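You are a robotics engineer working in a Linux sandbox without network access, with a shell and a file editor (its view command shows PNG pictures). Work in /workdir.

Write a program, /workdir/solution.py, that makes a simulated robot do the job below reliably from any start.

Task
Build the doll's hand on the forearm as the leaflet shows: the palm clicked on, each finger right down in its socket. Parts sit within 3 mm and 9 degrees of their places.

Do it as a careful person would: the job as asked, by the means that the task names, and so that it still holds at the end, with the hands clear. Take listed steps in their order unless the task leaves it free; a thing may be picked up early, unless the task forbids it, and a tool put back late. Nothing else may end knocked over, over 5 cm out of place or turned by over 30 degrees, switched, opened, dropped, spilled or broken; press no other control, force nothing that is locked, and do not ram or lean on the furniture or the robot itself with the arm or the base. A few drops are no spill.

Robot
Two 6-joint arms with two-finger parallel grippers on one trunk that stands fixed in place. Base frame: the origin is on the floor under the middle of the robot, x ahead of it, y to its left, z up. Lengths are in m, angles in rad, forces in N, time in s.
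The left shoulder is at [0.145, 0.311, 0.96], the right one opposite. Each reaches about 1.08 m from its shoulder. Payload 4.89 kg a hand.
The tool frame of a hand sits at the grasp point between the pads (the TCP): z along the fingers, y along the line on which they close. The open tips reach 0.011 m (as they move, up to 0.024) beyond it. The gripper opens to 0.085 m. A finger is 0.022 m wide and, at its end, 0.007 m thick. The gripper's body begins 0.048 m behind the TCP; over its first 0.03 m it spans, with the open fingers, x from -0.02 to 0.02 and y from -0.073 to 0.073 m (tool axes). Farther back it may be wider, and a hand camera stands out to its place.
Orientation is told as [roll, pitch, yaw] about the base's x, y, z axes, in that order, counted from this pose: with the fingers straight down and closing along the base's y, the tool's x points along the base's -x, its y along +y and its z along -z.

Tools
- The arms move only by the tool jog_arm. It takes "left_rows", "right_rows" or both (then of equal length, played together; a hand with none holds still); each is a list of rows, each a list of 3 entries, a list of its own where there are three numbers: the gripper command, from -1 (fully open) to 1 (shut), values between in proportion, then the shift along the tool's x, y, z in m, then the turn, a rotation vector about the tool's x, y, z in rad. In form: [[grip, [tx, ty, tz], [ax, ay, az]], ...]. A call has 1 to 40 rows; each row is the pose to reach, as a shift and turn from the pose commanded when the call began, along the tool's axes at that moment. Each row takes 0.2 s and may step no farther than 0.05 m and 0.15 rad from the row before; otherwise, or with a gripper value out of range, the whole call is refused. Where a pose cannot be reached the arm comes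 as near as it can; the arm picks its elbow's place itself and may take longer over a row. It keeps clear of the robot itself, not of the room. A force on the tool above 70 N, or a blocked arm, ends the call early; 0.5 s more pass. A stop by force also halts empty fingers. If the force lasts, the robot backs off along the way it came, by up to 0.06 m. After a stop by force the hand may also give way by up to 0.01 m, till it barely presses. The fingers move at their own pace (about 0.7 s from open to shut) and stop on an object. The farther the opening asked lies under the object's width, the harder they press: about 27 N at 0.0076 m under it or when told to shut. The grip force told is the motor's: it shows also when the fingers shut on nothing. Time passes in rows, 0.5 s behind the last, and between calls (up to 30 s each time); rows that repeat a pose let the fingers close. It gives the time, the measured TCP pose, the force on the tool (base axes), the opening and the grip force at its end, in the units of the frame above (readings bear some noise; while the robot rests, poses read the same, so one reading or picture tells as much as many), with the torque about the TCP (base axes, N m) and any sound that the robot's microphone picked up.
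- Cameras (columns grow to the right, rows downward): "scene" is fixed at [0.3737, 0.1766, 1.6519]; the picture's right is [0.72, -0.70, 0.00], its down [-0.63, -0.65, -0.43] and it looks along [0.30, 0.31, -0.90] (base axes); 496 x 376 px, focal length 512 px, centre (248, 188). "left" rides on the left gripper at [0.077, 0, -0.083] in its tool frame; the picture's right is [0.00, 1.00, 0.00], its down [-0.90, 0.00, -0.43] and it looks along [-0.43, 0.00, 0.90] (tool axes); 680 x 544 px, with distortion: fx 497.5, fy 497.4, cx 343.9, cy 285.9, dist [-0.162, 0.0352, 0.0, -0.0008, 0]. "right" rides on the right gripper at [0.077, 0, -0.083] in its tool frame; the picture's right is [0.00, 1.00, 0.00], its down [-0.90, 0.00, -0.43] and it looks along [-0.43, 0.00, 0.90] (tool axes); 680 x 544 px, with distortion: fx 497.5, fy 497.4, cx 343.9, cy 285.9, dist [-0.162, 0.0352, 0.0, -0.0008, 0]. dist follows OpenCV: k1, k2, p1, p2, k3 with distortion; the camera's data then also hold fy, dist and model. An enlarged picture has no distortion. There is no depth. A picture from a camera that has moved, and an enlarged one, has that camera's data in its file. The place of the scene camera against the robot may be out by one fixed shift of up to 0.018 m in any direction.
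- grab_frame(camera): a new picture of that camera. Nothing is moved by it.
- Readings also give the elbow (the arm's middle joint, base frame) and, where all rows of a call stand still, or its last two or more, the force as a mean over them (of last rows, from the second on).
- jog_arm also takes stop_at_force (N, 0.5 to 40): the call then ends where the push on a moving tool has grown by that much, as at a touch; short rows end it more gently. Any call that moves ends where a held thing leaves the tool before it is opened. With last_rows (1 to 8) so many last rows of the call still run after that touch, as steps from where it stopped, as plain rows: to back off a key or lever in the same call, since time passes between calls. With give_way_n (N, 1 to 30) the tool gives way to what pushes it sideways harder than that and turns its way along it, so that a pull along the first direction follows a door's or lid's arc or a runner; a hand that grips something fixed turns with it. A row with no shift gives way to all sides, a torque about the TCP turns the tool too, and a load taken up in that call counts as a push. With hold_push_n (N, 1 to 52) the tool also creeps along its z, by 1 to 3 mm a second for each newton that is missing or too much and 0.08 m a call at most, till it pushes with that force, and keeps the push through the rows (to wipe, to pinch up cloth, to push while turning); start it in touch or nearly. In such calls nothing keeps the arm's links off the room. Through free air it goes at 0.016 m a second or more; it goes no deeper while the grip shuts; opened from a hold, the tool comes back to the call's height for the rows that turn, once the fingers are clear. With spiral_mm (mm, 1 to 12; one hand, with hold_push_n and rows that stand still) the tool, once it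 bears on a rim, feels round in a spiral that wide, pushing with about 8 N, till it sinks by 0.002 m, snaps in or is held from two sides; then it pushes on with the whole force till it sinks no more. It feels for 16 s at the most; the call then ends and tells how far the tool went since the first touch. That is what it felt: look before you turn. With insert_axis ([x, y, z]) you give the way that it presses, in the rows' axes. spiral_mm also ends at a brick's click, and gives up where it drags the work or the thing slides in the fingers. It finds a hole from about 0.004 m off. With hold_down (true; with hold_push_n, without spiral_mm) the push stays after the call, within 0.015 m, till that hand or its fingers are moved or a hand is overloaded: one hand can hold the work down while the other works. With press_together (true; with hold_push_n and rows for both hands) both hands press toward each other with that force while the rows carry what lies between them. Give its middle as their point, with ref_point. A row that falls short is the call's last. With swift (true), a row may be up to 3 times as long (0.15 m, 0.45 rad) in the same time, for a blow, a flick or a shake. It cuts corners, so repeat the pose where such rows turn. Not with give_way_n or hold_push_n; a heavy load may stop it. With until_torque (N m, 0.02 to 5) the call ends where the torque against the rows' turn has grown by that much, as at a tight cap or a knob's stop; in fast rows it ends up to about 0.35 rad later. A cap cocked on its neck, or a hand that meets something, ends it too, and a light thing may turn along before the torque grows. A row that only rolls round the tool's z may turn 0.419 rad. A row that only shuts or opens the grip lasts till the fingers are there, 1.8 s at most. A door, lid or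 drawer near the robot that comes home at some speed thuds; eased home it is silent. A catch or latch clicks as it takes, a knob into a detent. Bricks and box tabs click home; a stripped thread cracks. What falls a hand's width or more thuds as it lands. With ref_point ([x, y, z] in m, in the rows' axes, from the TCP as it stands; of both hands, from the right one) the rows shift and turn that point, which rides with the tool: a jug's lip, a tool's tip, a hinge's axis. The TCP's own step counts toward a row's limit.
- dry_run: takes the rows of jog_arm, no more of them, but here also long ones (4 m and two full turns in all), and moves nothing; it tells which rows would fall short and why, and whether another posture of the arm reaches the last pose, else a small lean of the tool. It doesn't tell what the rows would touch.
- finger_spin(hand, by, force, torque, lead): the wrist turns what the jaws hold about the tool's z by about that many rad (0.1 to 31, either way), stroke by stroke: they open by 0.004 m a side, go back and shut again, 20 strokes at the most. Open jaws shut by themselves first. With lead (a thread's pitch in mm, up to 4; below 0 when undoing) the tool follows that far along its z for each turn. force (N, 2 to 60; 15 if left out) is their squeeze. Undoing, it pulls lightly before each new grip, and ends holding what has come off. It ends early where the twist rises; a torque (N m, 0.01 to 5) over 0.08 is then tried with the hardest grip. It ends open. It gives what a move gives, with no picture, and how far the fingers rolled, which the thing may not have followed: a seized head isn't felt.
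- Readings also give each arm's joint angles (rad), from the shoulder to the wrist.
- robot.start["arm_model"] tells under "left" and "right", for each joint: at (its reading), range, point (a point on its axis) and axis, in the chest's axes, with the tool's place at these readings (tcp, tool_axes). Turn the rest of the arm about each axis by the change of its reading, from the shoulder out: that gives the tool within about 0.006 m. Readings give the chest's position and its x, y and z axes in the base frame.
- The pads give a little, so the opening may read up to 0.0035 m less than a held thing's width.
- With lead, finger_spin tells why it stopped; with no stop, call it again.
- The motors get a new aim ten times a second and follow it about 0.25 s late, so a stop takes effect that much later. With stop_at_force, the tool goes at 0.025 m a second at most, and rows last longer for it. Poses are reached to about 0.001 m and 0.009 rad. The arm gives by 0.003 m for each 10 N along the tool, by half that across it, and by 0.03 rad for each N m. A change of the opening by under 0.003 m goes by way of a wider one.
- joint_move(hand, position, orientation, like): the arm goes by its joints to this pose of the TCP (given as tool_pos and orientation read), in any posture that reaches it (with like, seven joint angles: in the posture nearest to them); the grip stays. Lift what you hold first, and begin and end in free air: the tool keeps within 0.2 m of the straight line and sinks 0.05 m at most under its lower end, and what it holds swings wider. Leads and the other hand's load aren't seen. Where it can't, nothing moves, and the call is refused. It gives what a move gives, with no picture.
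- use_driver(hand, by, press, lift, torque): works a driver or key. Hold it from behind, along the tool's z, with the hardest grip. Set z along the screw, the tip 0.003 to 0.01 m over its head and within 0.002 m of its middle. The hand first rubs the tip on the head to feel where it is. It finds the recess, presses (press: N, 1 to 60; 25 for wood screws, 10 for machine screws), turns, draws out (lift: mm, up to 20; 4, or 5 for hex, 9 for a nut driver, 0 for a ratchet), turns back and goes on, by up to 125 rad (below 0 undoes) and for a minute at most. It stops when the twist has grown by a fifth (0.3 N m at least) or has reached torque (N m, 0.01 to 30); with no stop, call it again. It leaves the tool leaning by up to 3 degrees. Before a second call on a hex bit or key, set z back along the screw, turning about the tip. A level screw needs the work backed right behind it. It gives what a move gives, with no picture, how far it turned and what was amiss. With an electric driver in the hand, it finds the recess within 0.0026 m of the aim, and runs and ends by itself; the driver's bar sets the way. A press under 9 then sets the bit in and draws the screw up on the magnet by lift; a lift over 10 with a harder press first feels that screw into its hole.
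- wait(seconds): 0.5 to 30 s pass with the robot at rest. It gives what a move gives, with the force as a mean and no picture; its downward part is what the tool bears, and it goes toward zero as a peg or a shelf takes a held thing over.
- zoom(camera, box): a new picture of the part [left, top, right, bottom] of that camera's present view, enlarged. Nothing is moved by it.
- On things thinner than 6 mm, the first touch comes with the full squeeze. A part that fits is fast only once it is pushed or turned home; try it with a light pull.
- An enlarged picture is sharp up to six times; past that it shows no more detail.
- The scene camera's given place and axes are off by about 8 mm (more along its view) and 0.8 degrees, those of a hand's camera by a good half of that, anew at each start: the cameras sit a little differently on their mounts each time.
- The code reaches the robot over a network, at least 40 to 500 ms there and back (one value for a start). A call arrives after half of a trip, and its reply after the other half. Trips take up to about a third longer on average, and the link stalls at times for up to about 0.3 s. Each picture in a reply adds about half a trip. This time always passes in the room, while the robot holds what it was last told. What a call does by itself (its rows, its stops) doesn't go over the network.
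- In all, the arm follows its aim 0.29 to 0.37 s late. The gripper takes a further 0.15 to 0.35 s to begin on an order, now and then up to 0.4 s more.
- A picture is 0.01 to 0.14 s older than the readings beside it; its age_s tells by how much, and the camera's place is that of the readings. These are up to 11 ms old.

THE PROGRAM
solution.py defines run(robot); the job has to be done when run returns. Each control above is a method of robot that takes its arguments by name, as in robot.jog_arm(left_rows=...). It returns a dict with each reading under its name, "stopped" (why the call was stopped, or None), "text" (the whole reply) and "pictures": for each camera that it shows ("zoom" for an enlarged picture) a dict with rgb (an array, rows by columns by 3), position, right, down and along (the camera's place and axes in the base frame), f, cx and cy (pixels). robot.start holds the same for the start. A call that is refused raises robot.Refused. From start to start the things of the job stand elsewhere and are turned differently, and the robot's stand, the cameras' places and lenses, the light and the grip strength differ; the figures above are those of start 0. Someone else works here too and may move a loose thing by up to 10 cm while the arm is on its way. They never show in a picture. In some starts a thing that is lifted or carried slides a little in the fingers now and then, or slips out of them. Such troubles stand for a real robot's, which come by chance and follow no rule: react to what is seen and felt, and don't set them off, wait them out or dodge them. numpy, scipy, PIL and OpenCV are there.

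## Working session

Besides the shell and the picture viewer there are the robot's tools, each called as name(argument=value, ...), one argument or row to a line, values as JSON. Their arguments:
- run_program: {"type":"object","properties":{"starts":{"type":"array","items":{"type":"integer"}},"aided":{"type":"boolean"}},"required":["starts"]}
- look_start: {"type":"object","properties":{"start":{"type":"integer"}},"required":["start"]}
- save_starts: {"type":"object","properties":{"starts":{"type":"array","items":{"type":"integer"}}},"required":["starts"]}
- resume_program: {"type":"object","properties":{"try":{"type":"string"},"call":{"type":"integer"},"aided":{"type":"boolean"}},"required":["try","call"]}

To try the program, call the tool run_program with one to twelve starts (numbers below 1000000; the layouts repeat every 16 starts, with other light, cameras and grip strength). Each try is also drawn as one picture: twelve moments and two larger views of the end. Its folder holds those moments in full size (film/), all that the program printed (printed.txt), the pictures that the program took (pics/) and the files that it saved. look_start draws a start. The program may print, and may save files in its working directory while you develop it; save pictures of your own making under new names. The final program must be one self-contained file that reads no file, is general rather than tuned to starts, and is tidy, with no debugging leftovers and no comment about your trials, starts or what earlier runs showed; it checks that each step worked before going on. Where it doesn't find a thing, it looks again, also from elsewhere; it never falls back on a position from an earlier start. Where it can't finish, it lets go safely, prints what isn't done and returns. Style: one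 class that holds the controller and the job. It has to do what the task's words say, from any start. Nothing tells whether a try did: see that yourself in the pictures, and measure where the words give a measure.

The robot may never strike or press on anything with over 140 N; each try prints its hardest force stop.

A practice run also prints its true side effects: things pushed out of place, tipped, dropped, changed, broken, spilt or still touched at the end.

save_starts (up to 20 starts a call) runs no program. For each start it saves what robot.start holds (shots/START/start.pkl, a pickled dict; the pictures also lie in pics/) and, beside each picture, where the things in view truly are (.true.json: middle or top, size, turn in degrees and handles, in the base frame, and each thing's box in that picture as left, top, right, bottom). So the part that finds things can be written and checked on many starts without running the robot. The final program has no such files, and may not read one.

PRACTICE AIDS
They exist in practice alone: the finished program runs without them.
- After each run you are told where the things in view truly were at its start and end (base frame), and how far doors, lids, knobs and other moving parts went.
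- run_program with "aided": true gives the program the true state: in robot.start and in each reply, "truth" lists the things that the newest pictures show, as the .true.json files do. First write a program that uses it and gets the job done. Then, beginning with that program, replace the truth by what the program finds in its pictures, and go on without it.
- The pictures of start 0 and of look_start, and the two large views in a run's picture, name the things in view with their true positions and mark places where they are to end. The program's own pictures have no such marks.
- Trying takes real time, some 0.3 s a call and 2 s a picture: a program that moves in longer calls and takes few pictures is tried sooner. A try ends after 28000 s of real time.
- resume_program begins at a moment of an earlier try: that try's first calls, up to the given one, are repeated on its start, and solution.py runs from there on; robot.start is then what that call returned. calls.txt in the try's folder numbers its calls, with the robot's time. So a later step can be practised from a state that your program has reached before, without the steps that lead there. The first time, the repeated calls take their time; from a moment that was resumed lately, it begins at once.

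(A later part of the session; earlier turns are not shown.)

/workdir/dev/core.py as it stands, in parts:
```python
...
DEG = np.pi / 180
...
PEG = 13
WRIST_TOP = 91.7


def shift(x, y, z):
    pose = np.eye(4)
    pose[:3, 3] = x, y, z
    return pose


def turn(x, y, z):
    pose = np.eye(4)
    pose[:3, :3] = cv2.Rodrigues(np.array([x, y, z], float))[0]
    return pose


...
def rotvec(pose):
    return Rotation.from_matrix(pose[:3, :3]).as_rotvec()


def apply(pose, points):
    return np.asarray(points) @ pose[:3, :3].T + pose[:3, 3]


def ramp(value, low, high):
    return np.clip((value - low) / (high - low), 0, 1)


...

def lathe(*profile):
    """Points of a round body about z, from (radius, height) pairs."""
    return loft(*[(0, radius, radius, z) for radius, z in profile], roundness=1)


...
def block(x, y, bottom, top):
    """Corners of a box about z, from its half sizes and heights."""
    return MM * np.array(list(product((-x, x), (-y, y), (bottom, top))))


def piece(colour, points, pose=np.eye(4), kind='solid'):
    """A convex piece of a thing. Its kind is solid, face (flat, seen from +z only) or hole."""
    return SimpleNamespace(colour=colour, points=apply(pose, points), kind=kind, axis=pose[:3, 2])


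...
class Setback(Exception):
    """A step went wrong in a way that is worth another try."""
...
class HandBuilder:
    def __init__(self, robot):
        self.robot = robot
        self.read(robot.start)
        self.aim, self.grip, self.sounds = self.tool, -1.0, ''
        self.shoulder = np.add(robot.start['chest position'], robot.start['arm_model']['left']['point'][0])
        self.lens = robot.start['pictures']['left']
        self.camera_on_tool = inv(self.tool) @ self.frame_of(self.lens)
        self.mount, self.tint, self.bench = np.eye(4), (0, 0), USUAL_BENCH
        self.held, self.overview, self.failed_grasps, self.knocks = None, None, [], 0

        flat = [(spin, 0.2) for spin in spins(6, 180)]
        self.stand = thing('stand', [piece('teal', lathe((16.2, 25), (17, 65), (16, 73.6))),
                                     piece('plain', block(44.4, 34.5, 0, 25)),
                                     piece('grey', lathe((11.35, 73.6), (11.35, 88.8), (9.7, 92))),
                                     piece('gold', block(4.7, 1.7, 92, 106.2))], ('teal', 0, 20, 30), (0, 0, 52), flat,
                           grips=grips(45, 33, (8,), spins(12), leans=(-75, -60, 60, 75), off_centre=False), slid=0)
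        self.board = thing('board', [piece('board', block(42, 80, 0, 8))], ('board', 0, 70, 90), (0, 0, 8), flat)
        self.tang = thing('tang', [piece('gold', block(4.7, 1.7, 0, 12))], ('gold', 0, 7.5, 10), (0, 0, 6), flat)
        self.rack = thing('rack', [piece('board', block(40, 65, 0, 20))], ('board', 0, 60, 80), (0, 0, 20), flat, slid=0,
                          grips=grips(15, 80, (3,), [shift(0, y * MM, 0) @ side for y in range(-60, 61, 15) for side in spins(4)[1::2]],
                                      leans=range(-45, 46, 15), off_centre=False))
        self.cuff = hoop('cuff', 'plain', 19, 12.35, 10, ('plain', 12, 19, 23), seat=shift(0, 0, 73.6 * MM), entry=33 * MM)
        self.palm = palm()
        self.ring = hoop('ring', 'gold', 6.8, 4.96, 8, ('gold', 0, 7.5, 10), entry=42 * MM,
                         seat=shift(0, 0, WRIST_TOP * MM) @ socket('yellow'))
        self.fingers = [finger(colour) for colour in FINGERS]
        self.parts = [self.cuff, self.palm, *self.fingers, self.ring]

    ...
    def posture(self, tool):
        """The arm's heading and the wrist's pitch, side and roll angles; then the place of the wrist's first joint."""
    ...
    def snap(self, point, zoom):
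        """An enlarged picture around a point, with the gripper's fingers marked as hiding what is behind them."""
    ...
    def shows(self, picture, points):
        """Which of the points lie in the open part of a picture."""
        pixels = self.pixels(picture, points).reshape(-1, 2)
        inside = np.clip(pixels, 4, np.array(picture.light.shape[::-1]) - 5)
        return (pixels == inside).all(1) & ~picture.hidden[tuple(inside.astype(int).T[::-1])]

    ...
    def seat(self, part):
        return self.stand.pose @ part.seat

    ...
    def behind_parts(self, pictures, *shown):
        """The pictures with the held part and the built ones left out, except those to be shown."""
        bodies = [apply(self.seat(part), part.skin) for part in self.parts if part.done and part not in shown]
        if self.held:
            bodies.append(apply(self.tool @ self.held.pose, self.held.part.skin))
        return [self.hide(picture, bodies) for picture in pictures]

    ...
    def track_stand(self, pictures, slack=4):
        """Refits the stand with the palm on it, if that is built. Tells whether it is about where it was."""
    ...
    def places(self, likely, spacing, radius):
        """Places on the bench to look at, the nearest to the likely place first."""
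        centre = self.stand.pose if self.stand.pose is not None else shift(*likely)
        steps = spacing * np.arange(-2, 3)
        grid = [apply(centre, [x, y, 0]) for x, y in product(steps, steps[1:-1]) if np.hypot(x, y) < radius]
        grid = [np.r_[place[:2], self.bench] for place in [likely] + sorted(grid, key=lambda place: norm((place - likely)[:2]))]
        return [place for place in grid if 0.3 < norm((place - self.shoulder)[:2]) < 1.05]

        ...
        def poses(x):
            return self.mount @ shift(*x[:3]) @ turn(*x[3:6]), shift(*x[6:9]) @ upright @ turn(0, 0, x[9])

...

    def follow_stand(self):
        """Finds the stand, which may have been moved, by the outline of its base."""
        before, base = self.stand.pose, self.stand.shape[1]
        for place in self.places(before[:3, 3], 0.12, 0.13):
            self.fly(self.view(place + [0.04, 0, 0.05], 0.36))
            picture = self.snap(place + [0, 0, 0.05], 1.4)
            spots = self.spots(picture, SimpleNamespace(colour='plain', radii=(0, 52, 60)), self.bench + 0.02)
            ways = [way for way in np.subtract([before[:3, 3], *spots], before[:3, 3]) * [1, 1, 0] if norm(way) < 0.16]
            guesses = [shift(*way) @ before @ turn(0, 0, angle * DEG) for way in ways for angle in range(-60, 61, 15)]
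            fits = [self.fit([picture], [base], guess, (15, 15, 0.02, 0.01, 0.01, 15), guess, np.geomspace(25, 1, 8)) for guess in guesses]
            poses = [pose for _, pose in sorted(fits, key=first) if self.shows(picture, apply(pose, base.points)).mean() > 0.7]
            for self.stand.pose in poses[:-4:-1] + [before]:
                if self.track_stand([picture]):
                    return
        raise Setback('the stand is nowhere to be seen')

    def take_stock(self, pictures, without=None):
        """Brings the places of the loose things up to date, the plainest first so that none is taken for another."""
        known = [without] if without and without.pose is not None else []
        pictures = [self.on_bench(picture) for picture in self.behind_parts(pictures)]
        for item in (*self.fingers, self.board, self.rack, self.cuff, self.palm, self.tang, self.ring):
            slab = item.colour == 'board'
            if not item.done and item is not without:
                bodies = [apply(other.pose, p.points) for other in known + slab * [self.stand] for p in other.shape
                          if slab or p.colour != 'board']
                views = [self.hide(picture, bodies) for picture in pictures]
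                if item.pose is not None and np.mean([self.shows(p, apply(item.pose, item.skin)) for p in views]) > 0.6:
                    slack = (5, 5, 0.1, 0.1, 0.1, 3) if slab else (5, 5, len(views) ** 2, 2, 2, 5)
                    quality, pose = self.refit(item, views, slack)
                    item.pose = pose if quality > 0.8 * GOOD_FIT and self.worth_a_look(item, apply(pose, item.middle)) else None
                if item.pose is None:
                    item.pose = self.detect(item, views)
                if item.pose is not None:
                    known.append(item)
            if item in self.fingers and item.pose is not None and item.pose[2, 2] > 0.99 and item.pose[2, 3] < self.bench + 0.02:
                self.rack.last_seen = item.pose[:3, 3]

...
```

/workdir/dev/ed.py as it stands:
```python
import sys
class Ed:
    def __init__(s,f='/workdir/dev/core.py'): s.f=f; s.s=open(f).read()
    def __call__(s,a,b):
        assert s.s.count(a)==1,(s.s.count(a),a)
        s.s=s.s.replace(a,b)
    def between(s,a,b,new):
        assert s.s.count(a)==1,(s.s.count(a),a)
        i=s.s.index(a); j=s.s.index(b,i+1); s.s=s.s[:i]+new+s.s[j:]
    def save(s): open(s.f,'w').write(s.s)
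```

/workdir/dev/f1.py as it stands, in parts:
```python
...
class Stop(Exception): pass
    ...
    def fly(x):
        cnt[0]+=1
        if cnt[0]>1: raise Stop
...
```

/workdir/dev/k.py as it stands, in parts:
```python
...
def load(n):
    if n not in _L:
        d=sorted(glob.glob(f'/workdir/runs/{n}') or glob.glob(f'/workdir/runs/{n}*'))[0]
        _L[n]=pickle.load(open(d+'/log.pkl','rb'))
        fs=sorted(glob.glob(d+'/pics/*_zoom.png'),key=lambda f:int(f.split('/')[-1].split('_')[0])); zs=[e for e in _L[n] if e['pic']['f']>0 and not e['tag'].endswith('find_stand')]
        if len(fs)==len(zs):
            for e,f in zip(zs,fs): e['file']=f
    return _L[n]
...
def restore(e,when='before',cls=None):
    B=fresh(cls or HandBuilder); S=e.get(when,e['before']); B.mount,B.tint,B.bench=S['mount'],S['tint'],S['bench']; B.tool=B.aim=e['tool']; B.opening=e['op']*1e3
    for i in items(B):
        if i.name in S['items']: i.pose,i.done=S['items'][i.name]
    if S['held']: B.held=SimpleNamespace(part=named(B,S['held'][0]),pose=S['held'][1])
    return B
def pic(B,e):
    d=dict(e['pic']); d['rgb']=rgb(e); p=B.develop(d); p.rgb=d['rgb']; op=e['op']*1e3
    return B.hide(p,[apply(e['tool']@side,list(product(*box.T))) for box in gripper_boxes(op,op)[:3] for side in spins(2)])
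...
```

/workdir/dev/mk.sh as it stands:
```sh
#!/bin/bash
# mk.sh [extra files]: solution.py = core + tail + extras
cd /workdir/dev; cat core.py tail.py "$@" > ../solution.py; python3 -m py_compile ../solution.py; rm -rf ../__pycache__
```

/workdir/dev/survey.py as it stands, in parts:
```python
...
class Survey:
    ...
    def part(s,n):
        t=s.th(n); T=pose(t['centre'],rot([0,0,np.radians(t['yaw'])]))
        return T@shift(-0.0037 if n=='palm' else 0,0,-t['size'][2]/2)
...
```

```bash
cd /workdir/dev; cat > e1.py <<'E'
from ed import Ed
e=Ed()
e("""            for self.stand.pose in poses[:-4:-1] + [before]:
                if self.track_stand([picture]):
                    return
""","""            if self.track_stand([picture], 4, poses[-4:]):
                return
""")
e("def track_stand(self, pictures, slack=4):","def track_stand(self, pictures, slack=4, guesses=()):")
e("""        pictures, slacks = self.behind_parts(pictures, self.palm), (slack, slack, 0.02, 0.01, 0.01, slack)
        quality, pose = max((self.fit(pictures, shape, self.stand.pose, slacks, self.stand.pose, np.geomspace(reach, 0.7, 7))
                             for reach in (2.5, 2 * slack)), key=first)
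""","""        views = [(guess, self.behind_parts(pictures, self.palm, stand=guess)) for guess in (self.stand.pose, *guesses)]
        quality, pose = max((self.fit(view, shape, guess, (slack, slack, 0.02, 0.01, 0.01, slack), guess, np.geomspace(reach, 0.7, 7))
                             for guess, view in views for reach in (2.5, 2 * slack)), key=first)
""")
e("def behind_parts(self, pictures, *shown):","def behind_parts(self, pictures, *shown, stand=None):")
e("""        bodies = [apply(self.seat(part), part.skin) for part in self.parts if part.done and part not in shown]
""","""        stand = self.stand.pose if stand is None else stand
        bodies = [apply(stand @ part.seat, part.skin) for part in self.parts if part.done and part not in shown]
""")
e.save()
E
python3 e1.py; python3 f1.py 1; cat > f3.py <<'E'
from k import *
n,i=sys.argv[1].split(':'); e=load(n)[int(i)]; B=restore(e,'before'); t=e['T']['forearm stand']
true=shift(*t['centre'][:2],B.stand.pose[2,3])@turn(0,0,t['yaw']*DEG); B.stand.pose=shift(0.01,0,0)@true
p=pic(B,e); B.fly=lambda x:0; B.snap=lambda *a:p
f=B.fit
def fit(pics,shape,guess,*a):
    q,pose=f(pics,shape,guess,*a); g=inv(true)@guess; er=inv(true)@pose
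    print(len(shape),g[:2,3]*1e3,round(rotvec(g)[2]/DEG),'->',round(q,2),er[:2,3]*1e3,round(rotvec(er)[2]/DEG,1)); return q,pose
B.fit=fit; B.places=lambda *a:[true[:3,3]]
B.follow_stand()
E
python3 f3.py 026_start34:123 2>&1 | tail -42
```

```text
75
026_start34 123 LOST r 0.01 da -0 err 10.0 -0.4 7
026_start34 132 LOST r 0.08 da 32 err 80.0 32.3 7
026_start34 141 LOST r 0.01 da -7 err 10.0 -6.7 7
026_start38 112 LOST r 0.02 da 10 err 20.0 10.1 7
026_start41 25 WRONG r 0.02 da -10 err 5.2 -0.8 1
026_start41 30 WRONG r 0.01 da -5 err 5.9 0.2 1
027_start34 27 WRONG r 0.02 da -9 err 4.5 -0.1 1
027_start34 39 WRONG r 0.02 da -8 err 0.7 3.5 2
027_start34 58 WRONG r 0.01 da -7 err 0.5 3.1 3
027_start34 128 LOST r 0.04 da -4 err 40.0 -3.6 7
027_start40 123 LOST r 0.01 da -6 err 10.0 -6.1 7
027_start44 30 WRONG r 0.08 da -8 err 5.8 0.0 1
027_start44 40 WRONG r 0.04 da -0 err 5.9 0.3 1
bad 13 of 75 0.5 s each
1 [   1.38 -122.72] -30 -> 0.2 [   1.61 -108.3 ] -33.2
1 [   1.38 -122.72] -15 -> 0.57 [   5.16 -134.31] -0.6
1 [   1.38 -122.72] 0 -> 0.57 [   5.14 -134.32] -0.6
1 [   1.38 -122.72] 15 -> 0.57 [   5.15 -134.33] -0.5
1 [   1.38 -122.72] 30 -> 0.1 [   7.78 -124.8 ] 23.9
1 [   1.38 -122.72] 45 -> 0.19 [   4.91 -108.41] 41.5
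1 [   1.38 -122.72] 60 -> 0.12 [  -2.53 -123.94] 52.2
1 [-5.54 66.66] -60 -> 0.19 [-8.96 53.19] -55.0
1 [-5.54 66.66] -45 -> 0.19 [-9.01 53.21] -54.8
1 [-5.54 66.66] -30 -> 0.14 [-7.6  56.62] -46.7
1 [-5.54 66.66] -15 -> 0.13 [ 5.89 50.21] -21.4
1 [-5.54 66.66] 0 -> 0.17 [ 1.34 50.55] -2.9
1 [-5.54 66.66] 15 -> 0.27 [-5.29 40.58] 13.1
1 [-5.54 66.66] 30 -> 0.16 [-6.7  41.35] 20.3
1 [-5.54 66.66] 45 -> 0.12 [ 1.7  57.43] 39.5
1 [-5.54 66.66] 60 -> 0.12 [-0.87 56.95] 53.5
1 [  51.97 -109.04] -60 -> 0.07 [  55.9  -121.17] -56.1
1 [  51.97 -109.04] -45 -> 0.05 [  42.73 -118.  ] -27.4
1 [  51.97 -109.04] -30 -> 0.08 [  49.58 -120.22] -21.9
1 [  51.97 -109.04] -15 -> 0.11 [  46.72 -119.12] -21.3
1 [  51.97 -109.04] 0 -> 0.03 [  56.36 -109.1 ] 3.5
1 [  51.97 -109.04] 15 -> 0.54 [  55.61 -134.6 ] -0.2
1 [  51.97 -109.04] 30 -> 0.04 [  48.31 -113.  ] 29.2
1 [  51.97 -109.04] 45 -> 0.08 [  41.37 -117.35] 50.7
1 [  51.97 -109.04] 60 -> 0.05 [  51.73 -108.92] 61.7
13 [-1.39  9.9 ] 0 -> 0.25 [0.32 4.56] 1.2
13 [-1.39  9.9 ] 0 -> 0.26 [0.28 4.52] 1.2
13 [0.19 4.54] 1 -> 0.43 [0.29 4.5 ] 1.1
13 [0.19 4.54] 1 -> 0.43 [0.28 4.49] 1.1
13 [0.22 4.53] 1 -> 0.43 [0.28 4.51] 1.1
13 [0.22 4.53] 1 -> 0.43 [0.28 4.48] 1.1
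13 [0.21 4.54] 1 -> 0.43 [0.29 4.51] 1.2
13 [0.21 4.54] 1 -> 0.43 [0.28 4.49] 1.1
13 [0.21 4.51] 1 -> 0.43 [0.3 4.5] 1.2
13 [0.21 4.51] 1 -> 0.43 [0.27 4.5 ] 1.1
Traceback (most recent call last):
  File "/workdir/dev/f3.py", line 10, in <module>
    B.follow_stand()
    ~~~~~~~~~~~~~~^^
  File "/workdir/dev/core.py", line 825, in follow_stand
    raise Setback('the stand is nowhere to be seen')
core.Setback: the stand is nowhere to be seen
```

```bash
cd /workdir/dev; cat > e1.py <<'E'
from ed import Ed
e=Ed()
e.between("    def follow_stand(self):","    def take_stock(",'''    def follow_stand(self):
        """Finds the stand, which may have been moved, by the outline of its base or of the base's top face."""
        before = self.stand.pose
        for place in self.places(before[:3, 3], 0.12, 0.13):
            self.fly(self.view(place + [0.04, 0, 0.05], 0.36))
            picture = self.snap(place + [0, 0, 0.05], 1.4)
            spots = self.spots(picture, SimpleNamespace(colour='plain', radii=(0, 52, 60)), self.bench + 0.02)
            ways = [way for way in np.subtract([before[:3, 3], *spots], before[:3, 3]) * [1, 1, 0] if norm(way) < 0.16]
            guesses = [shift(*way) @ before @ turn(0, 0, angle * DEG) for way in ways for angle in range(-60, 61, 15)]
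            poses = []
            for base in (piece('plain', block(*BASE, bottom, 25)) for bottom in (0, 24)):
                fits = [self.fit([picture], [base], guess, on_level(15), guess, np.geomspace(25, 1, 8)) for guess in guesses]
                poses += [pose for _, pose in sorted(fits, key=first) if self.shows(picture, apply(pose, base.points)).mean() > 0.7][-3:]
            if self.track_stand([picture], 4, poses):
                return
        raise Setback('the stand is nowhere to be seen')

''')
e("(slack, slack, 0.02, 0.01, 0.01, slack), guess, np","on_level(slack), guess, np")
e("piece('plain', block(44.4, 34.5, 0, 25))","piece('plain', block(*BASE, 0, 25))")
e("WRIST_TOP = 91.7\n","WRIST_TOP = 91.7\nBASE = 44.4, 34.5\n")
e("def lathe(*profile):",'''def on_level(slack):
    """The slack of a thing that can only slide and turn on the bench."""
    return slack, slack, 0.02, 0.01, 0.01, slack


def lathe(*profile):''')
e.save()
E
python3 e1.py; python3 f1.py 1; python3 f1.py 2; python3 f1.py 3
```

```text
75
026_start34 132 LOST r 0.08 da 32 err 80.0 32.3 7
027_start34 39 WRONG r 0.02 da -8 err 0.7 3.5 2
027_start34 58 WRONG r 0.01 da -7 err 0.5 3.1 3
027_start34 128 LOST r 0.04 da -4 err 40.0 -3.6 7
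bad 4 of 75 0.8 s each
75
026_start34 132 LOST r 0.02 da -5 err 20.0 -5.5 7
026_start34 141 LOST r 0.08 da 14 err 80.0 13.6 7
027_start34 39 WRONG r 0.08 da 19 err 0.7 3.5 2
027_start34 58 WRONG r 0.04 da -3 err 0.5 3.1 3
bad 4 of 75 0.7 s each
75
026_start34 123 LOST r 0.08 da -14 err 80.0 -14.1 7
026_start34 141 LOST r 0.04 da 19 err 40.0 19.1 7
027_start34 39 WRONG r 0.04 da -8 err 0.7 3.5 2
027_start34 58 WRONG r 0.02 da -5 err 0.5 3.1 3
027_start34 128 LOST r 0.08 da 22 err 80.0 22.4 7
bad 5 of 75 0.7 s each
```

```bash
cd /workdir/dev; diff core_027.py core.py; python3 f3.py 027_start34:128 2>&1 | grep -E '^13|^1 \[ *-?[0-9]\.' | tail -50
```

```text
37a38
> BASE = 44.4, 34.5
79a81,85
> def on_level(slack):
>     """The slack of a thing that can only slide and turn on the bench."""
>     return slack, slack, 0.02, 0.01, 0.01, slack
> 
> 
227c233
<                                      piece('plain', block(44.4, 34.5, 0, 25)),
---
>                                      piece('plain', block(*BASE, 0, 25)),
670c676
<     def behind_parts(self, pictures, *shown):
---
>     def behind_parts(self, pictures, *shown, stand=None):
672c678,679
<         bodies = [apply(self.seat(part), part.skin) for part in self.parts if part.done and part not in shown]
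---
>         stand = self.stand.pose if stand is None else stand
>         bodies = [apply(stand @ part.seat, part.skin) for part in self.parts if part.done and part not in shown]
712,714c719,721
<         pictures, slacks = self.behind_parts(pictures, self.palm), (slack, slack, 0.02, 0.01, 0.01, slack)
<         quality, pose = max((self.fit(pictures, shape, guess, slacks, guess, np.geomspace(reach, 0.7, 7))
<                              for guess in (self.stand.pose, *guesses) for reach in (2.5, 2 * slack)), key=first)
---
>         views = [(guess, self.behind_parts(pictures, self.palm, stand=guess)) for guess in (self.stand.pose, *guesses)]
>         quality, pose = max((self.fit(view, shape, guess, on_level(slack), guess, np.geomspace(reach, 0.7, 7))
>                              for guess, view in views for reach in (2.5, 2 * slack)), key=first)
812c819
<         """Finds the stand again after it was moved."""
---
>         """Finds the stand, which may have been moved, by the outline of its base or of the base's top face."""
817,819c824,831
<             guesses = [shift(*(spot - before[:3, 3])[:2], 0) @ before @ turn(0, 0, angle * DEG) for angle in (0, 25, -25, 50, -50)
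<                        for spot in self.spots(picture, self.stand, self.bench + self.stand.middle[2])]
<             if self.track_stand([picture], 8, guesses):
---
>             spots = self.spots(picture, SimpleNamespace(colour='plain', radii=(0, 52, 60)), self.bench + 0.02)
>             ways = [way for way in np.subtract([before[:3, 3], *spots], before[:3, 3]) * [1, 1, 0] if norm(way) < 0.16]
>             guesses = [shift(*way) @ before @ turn(0, 0, angle * DEG) for way in ways for angle in range(-60, 61, 15)]
>             poses = []
>             for base in (piece('plain', block(*BASE, bottom, 25)) for bottom in (0, 24)):
>                 fits = [self.fit([picture], [base], guess, on_level(15), guess, np.geomspace(25, 1, 8)) for guess in guesses]
>                 poses += [pose for _, pose in sorted(fits, key=first) if self.shows(picture, apply(pose, base.points)).mean() > 0.7][-3:]
>             if self.track_stand([picture], 4, poses):
1 [-4.28 67.24] -60 -> 0.16 [-7.81 55.65] -49.9
1 [-4.28 67.24] -45 -> 0.17 [-7.88 55.54] -49.8
1 [-4.28 67.24] -30 -> 0.17 [-7.88 55.58] -50.1
1 [-4.28 67.24] -15 -> 0.13 [ 3.54 56.58] -8.0
1 [-4.28 67.24] 0 -> 0.18 [-4.96 43.18] 11.1
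1 [-4.28 67.24] 15 -> 0.16 [-6.43 41.67] 16.0
1 [-4.28 67.24] 30 -> 0.21 [-3.78 42.8 ] 22.7
1 [-4.28 67.24] 45 -> 0.18 [-3.51 54.91] 45.5
1 [-4.28 67.24] 60 -> 0.14 [ 1.16 59.42] 54.1
1 [-1.05  9.95] -60 -> 0.15 [2.22 8.9 ] -65.5
1 [-1.05  9.95] -45 -> 0.14 [ 2.63 13.78] -43.4
1 [-1.05  9.95] -30 -> 0.08 [-1.87 13.57] -26.4
1 [-1.05  9.95] -15 -> 0.72 [-0.13 -0.6 ] 0.9
1 [-1.05  9.95] 0 -> 0.72 [-0.11 -0.66] 0.9
1 [-1.05  9.95] 15 -> 0.73 [-0.14 -0.65] 1.0
1 [-1.05  9.95] 30 -> 0.12 [-6.7 12.4] 30.6
1 [-1.05  9.95] 45 -> 0.12 [-2.44 11.52] 37.3
1 [-1.05  9.95] 60 -> 0.09 [ 0.85 14.75] 63.1
1 [-5.31 14.84] -60 -> 0.14 [-0.29 16.93] -64.3
1 [-5.31 14.84] -45 -> 0.14 [ 1.9  14.11] -43.9
1 [-5.31 14.84] -30 -> 0.14 [-3.1  14.52] -24.8
1 [-5.31 14.84] -15 -> 0.32 [-0.23 23.43] 0.0
1 [-5.31 14.84] 0 -> 0.33 [-0.52 24.16] 1.2
1 [-5.31 14.84] 15 -> 0.3 [-0.48 21.69] 0.7
1 [-5.31 14.84] 30 -> 0.12 [-3.26 15.34] 30.6
1 [-5.31 14.84] 45 -> 0.08 [-8.28 14.32] 45.6
1 [-5.31 14.84] 60 -> 0.06 [-1.38 14.91] 60.2
1 [-4.28 67.24] -60 -> 0.17 [-7.87 51.89] -47.0
1 [-4.28 67.24] -45 -> 0.14 [-8.38 52.83] -44.9
1 [-4.28 67.24] -30 -> 0.19 [-5.68 50.69] -43.7
1 [-4.28 67.24] -15 -> 0.11 [ 9.23 58.  ] -16.0
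1 [-4.28 67.24] 0 -> 0.05 [-5.87 69.7 ] 6.2
1 [-4.28 67.24] 15 -> 0.2 [-9.17 55.36] 25.9
1 [-4.28 67.24] 30 -> 0.19 [-3.11 53.62] 35.8
1 [-4.28 67.24] 45 -> 0.16 [ 2.06 56.44] 42.0
1 [-4.28 67.24] 60 -> 0.16 [ 2.06 56.56] 42.5
13 [-1.05  9.95] 0 -> 0.25 [-0.2   5.41] 0.6
13 [-1.05  9.95] 0 -> 0.25 [-0.21  5.43] 0.7
13 [-0.21  4.99] 1 -> 0.43 [-0.18  5.03] 1.0
13 [-0.21  4.99] 1 -> 0.42 [-0.14  4.98] 0.9
13 [-0.23  4.99] 1 -> 0.43 [-0.15  5.01] 0.9
13 [-0.23  4.99] 1 -> 0.42 [-0.13  4.98] 0.9
13 [-0.22  5.  ] 1 -> 0.42 [-0.16  4.98] 0.9
13 [-0.22  5.  ] 1 -> 0.42 [-0.14  5.02] 0.9
13 [-0.11 -0.66] 1 -> 0.64 [-0.1  -0.28] 1.2
13 [-0.11 -0.66] 1 -> 0.64 [-0.11 -0.33] 1.2
13 [-0.13 -0.6 ] 1 -> 0.63 [-0.11 -0.27] 1.2
13 [-0.13 -0.6 ] 1 -> 0.63 [-0.1 -0.3] 1.2
13 [-0.14 -0.65] 1 -> 0.65 [-0.11 -0.32] 1.2
13 [-0.14 -0.65] 1 -> 0.64 [-0.1 -0.3] 1.2
```

```bash
cd /workdir/dev; cat > e1.py <<'E'
from ed import Ed
e=Ed()
e("""            spots = self.spots(picture, SimpleNamespace(colour='plain', radii=(0, 52, 60)), self.bench + 0.02)
""","""            patch = SimpleNamespace(colour='plain', radii=(0, 52, 60))
            spots = [spot for height in (0.02, 0.05) for spot in self.spots(picture, patch, self.bench + height)]
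""")
e.between("    def effort(self, tool):","    def between(",'''    def wrist_is_clear(self, heading, pitch, out, up):
        """Whether the wrist's housings stay off the bench, the doll's hand and the leaflet that leans back behind it."""
        height = self.shoulder[2] + up - self.bench
        if self.stand.pose is None or height < 0.08:
            return height >= 0.08
        x, y, _ = apply(turn(0, 0, -heading), self.stand.pose[:3, 3] - self.shoulder)
        gap = np.hypot(max(out - x, x - out - 0.1 * np.cos(pitch), 0), max(y - 0.02, -y - 0.133, 0))
        behind = np.hypot(out + 0.1 * np.cos(pitch), 0.133) - np.hypot(x, y)
        return (height > 0.24 or gap > 0.11) and behind < 0.14 + 0.7 * (height - 0.1 * np.sin(pitch))

    def effort(self, tool):
        """How awkward a tool pose is; infinite out of reach, with the wrist in the way, or with the hand near its own arm."""
        if tool[2, 2] > 0.15:
            return np.inf
        (heading, pitch, side, roll), (out, up) = self.posture(tool)
        stretch = np.hypot(out, up)
        if not (0.26 < stretch < 0.8 and -1.6 < pitch < 0.8 and -1.1 < side < 0.8 and abs(roll) < 2.8
                and self.wrist_is_clear(heading, pitch, out, up)):
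            return np.inf
        slope = np.arctan2(up, out) - np.arccos(stretch / 0.82)
        forearm = np.array([np.cos(slope), 0, np.sin(slope)])
        camera = apply(turn(0, 0, -heading), apply(tool, [0.09, 0, -0.1]) - self.shoulder) - [out, 0, up]
        if norm(camera - min(camera @ forearm, 0) * forearm) < 0.11:
            return np.inf
        return 1.5 * (pitch ** 2 + side ** 2) + 3 * max(pitch, 0) ** 2 + 0.25 * roll ** 2 + 3 * ramp(stretch, 0.77, 0.8)

''')
e('''        """The tool pose, raised till the gripper and its load pass over all the things."""''','''        """The tool pose, raised till the wrist, the gripper and its load pass over all the things."""''')
e("""        return shift(0, 0, max(0, top + 0.025 - apply(tool, points)[:, 2].min())) @ tool
""","""        lowest = min(apply(tool, points)[:, 2].min(), self.shoulder[2] + self.posture(tool)[1][1] - 0.045)
        return shift(0, 0, max(0, top + 0.025 - lowest)) @ tool
""")
e.save()
E
python3 e1.py; python3 f1.py 3; cat mc.py
```

```text
75
027_start34 39 WRONG r 0.04 da -8 err 0.7 3.5 2
027_start34 58 WRONG r 0.02 da -5 err 0.5 3.1 3
bad 2 of 75 1.1 s each
# Monte Carlo of the planner: python3 mc.py kind where n seed
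from k import *
from multiprocessing import Pool
import g2,g3
Ls=g3.layouts()
def place(B,part,where,rng):
    I=[i for i in items(B) if i is not part and i.pose is not None and not i.done and i not in (B.stand,B.rack,B.board)]
    others=np.vstack([apply(i.pose,i.skin) for i in I]+[apply(B.stand.pose,lathe((16.5,26),(16.5,32),(17,40),(17,50),(17,60)))])
    from scipy.spatial import cKDTree; T=cKDTree(others)
    for _ in range(20000):
        if part.kind=='finger': rest=turn(0,np.pi/2,0)
        elif part.kind=='hoop': rest=np.eye(4)
        else: rest=[turn(93*DEG,0,0),turn(-93*DEG,0,0),turn(0,-60*DEG,0)][rng.choice(3,p=[.45,.45,.1])]
        rest=turn(0,0,rng.uniform(0,6.28))@rest; body=apply(rest,part.skin)
        xy=rng.uniform([-.044,-.034],[.044,.034]) if where=='base' else rng.uniform([-.13,-.09],[.13,.09])
        c=apply(B.stand.pose,[*xy,0]); z=0.025*(where=='base')
        on=B.stand if where=='base' else None
        for s,h in ((B.rack,.02),(B.board,.008)):
            if where!='base' and B.gap(s,[c])==0: z,on=h,s
        pose=shift(*c+[0,0,z]-np.r_[body[:,:2].mean(0),body[:,2].min()])@rest; pts=apply(pose,part.skin)
        if any(B.gap(s,pts)<0.0005 for s,h in ((B.stand,.025),(B.rack,.02),(B.board,.008)) if h>z): continue
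        if T.query(pts)[0].min()<0.0025 or norm(apply(inv(B.stand.pose),pts)[:,:2],axis=1).min()<0.017: continue
        part.pose=pose; return xy
def say(r): return '-' if r is None else ('D' if r.lie is None else str(r.lie))+('' if r.grip.leeway<0.003 else 'l' if r.grip.run_in<0.05 else 'L')
def trial(a):
    kind,where,k,seed=a; rng=np.random.default_rng([k,seed]); B,_=g2.setup(Ls[k%len(Ls)]); B.is_bare=lambda p:abs((inv(B.stand.pose)@np.r_[p,1])[1])<0.11
    part={'finger':B.fingers[rng.integers(5)],'ring':B.ring,'cuff':B.cuff,'palm':B.palm}[kind]
    j=B.parts.index(part)
    for i,p in enumerate(B.parts):
        p.done=i<j
    if j<1: B.palm.pose=B.tang.pose@turn(0,0,np.pi/2) if B.tang.pose is not None else None
    xy=place(B,part,where,rng); t0=time.process_time(); out=[]
    if xy is None: return None
    ax=(inv(B.stand.pose)@part.pose)[:3,2]
    def fly(t): B.tool=B.aim=t
    def move(t,*a,**k): B.tool=t
    B.fly=B.creep=fly; B.move=move; B.let_go=B.follow_stand=lambda *a:None; B.set_opening=lambda o,n: o and setattr(B,'opening',80 if o>80 else 33)
    for step in range(6):
        r=B.plan(part); out.append(say(r))
        if (r is None or r.awkward) and B.make_room(part): out.append('S'); continue
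        if r is None or r.lie is None: break
        part.lain.append(r.lie); part.pose=r.goal
        if r.lie>(1 if kind=='palm' else 0): out.append('?'); break
    return ' '.join(out),(xy*1e3).round().astype(int).tolist(),ax.round(1).tolist(),part.name,k,round(time.process_time()-t0)
if __name__=='__main__':
    kind,where,n,seed=sys.argv[1],sys.argv[2],int(sys.argv[3]),int(sys.argv[4])
    R=[r for r in Pool(2).map(trial,[(kind,where,k,seed) for k in range(n)],1) if r]
    from collections import Counter
    print(kind,where,Counter(r[0] for r in R).most_common(),'max time',max(r[-1] for r in R))
    for r in R:
        if r[0][-1] in '-?': print('   ',r)
```

```bash
cd /workdir/dev; for k in finger ring palm cuff; do timeout 250 python3 mc.py $k bench 40 1; done
```

```text
finger bench [('D', 21), ('D S D', 7), ('0 D', 7), ('0 D S D', 3), ('D S D S D', 1), ('0 S 0 D', 1)] max time 12
ring bench [('D', 34), ('Dl S D', 4), ('D S D', 2)] max time 5
palm bench [('1 D', 11), ('D', 11), ('D S D', 5), ('1 D S D', 3), ('0 D', 2), ('1 D S 0 D', 2), ('D S 0 D', 1), ('1l S 1 D', 1), ('1 0 S 0 D', 1), ('0 S 0 D', 1), ('1 D S D S D', 1), ('D S D S D', 1)] max time 4
cuff bench [('D', 39), ('D S D', 1)] max time 1
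```

```bash
cd /workdir/dev; ./mk.sh
```

```text
(no output)
```

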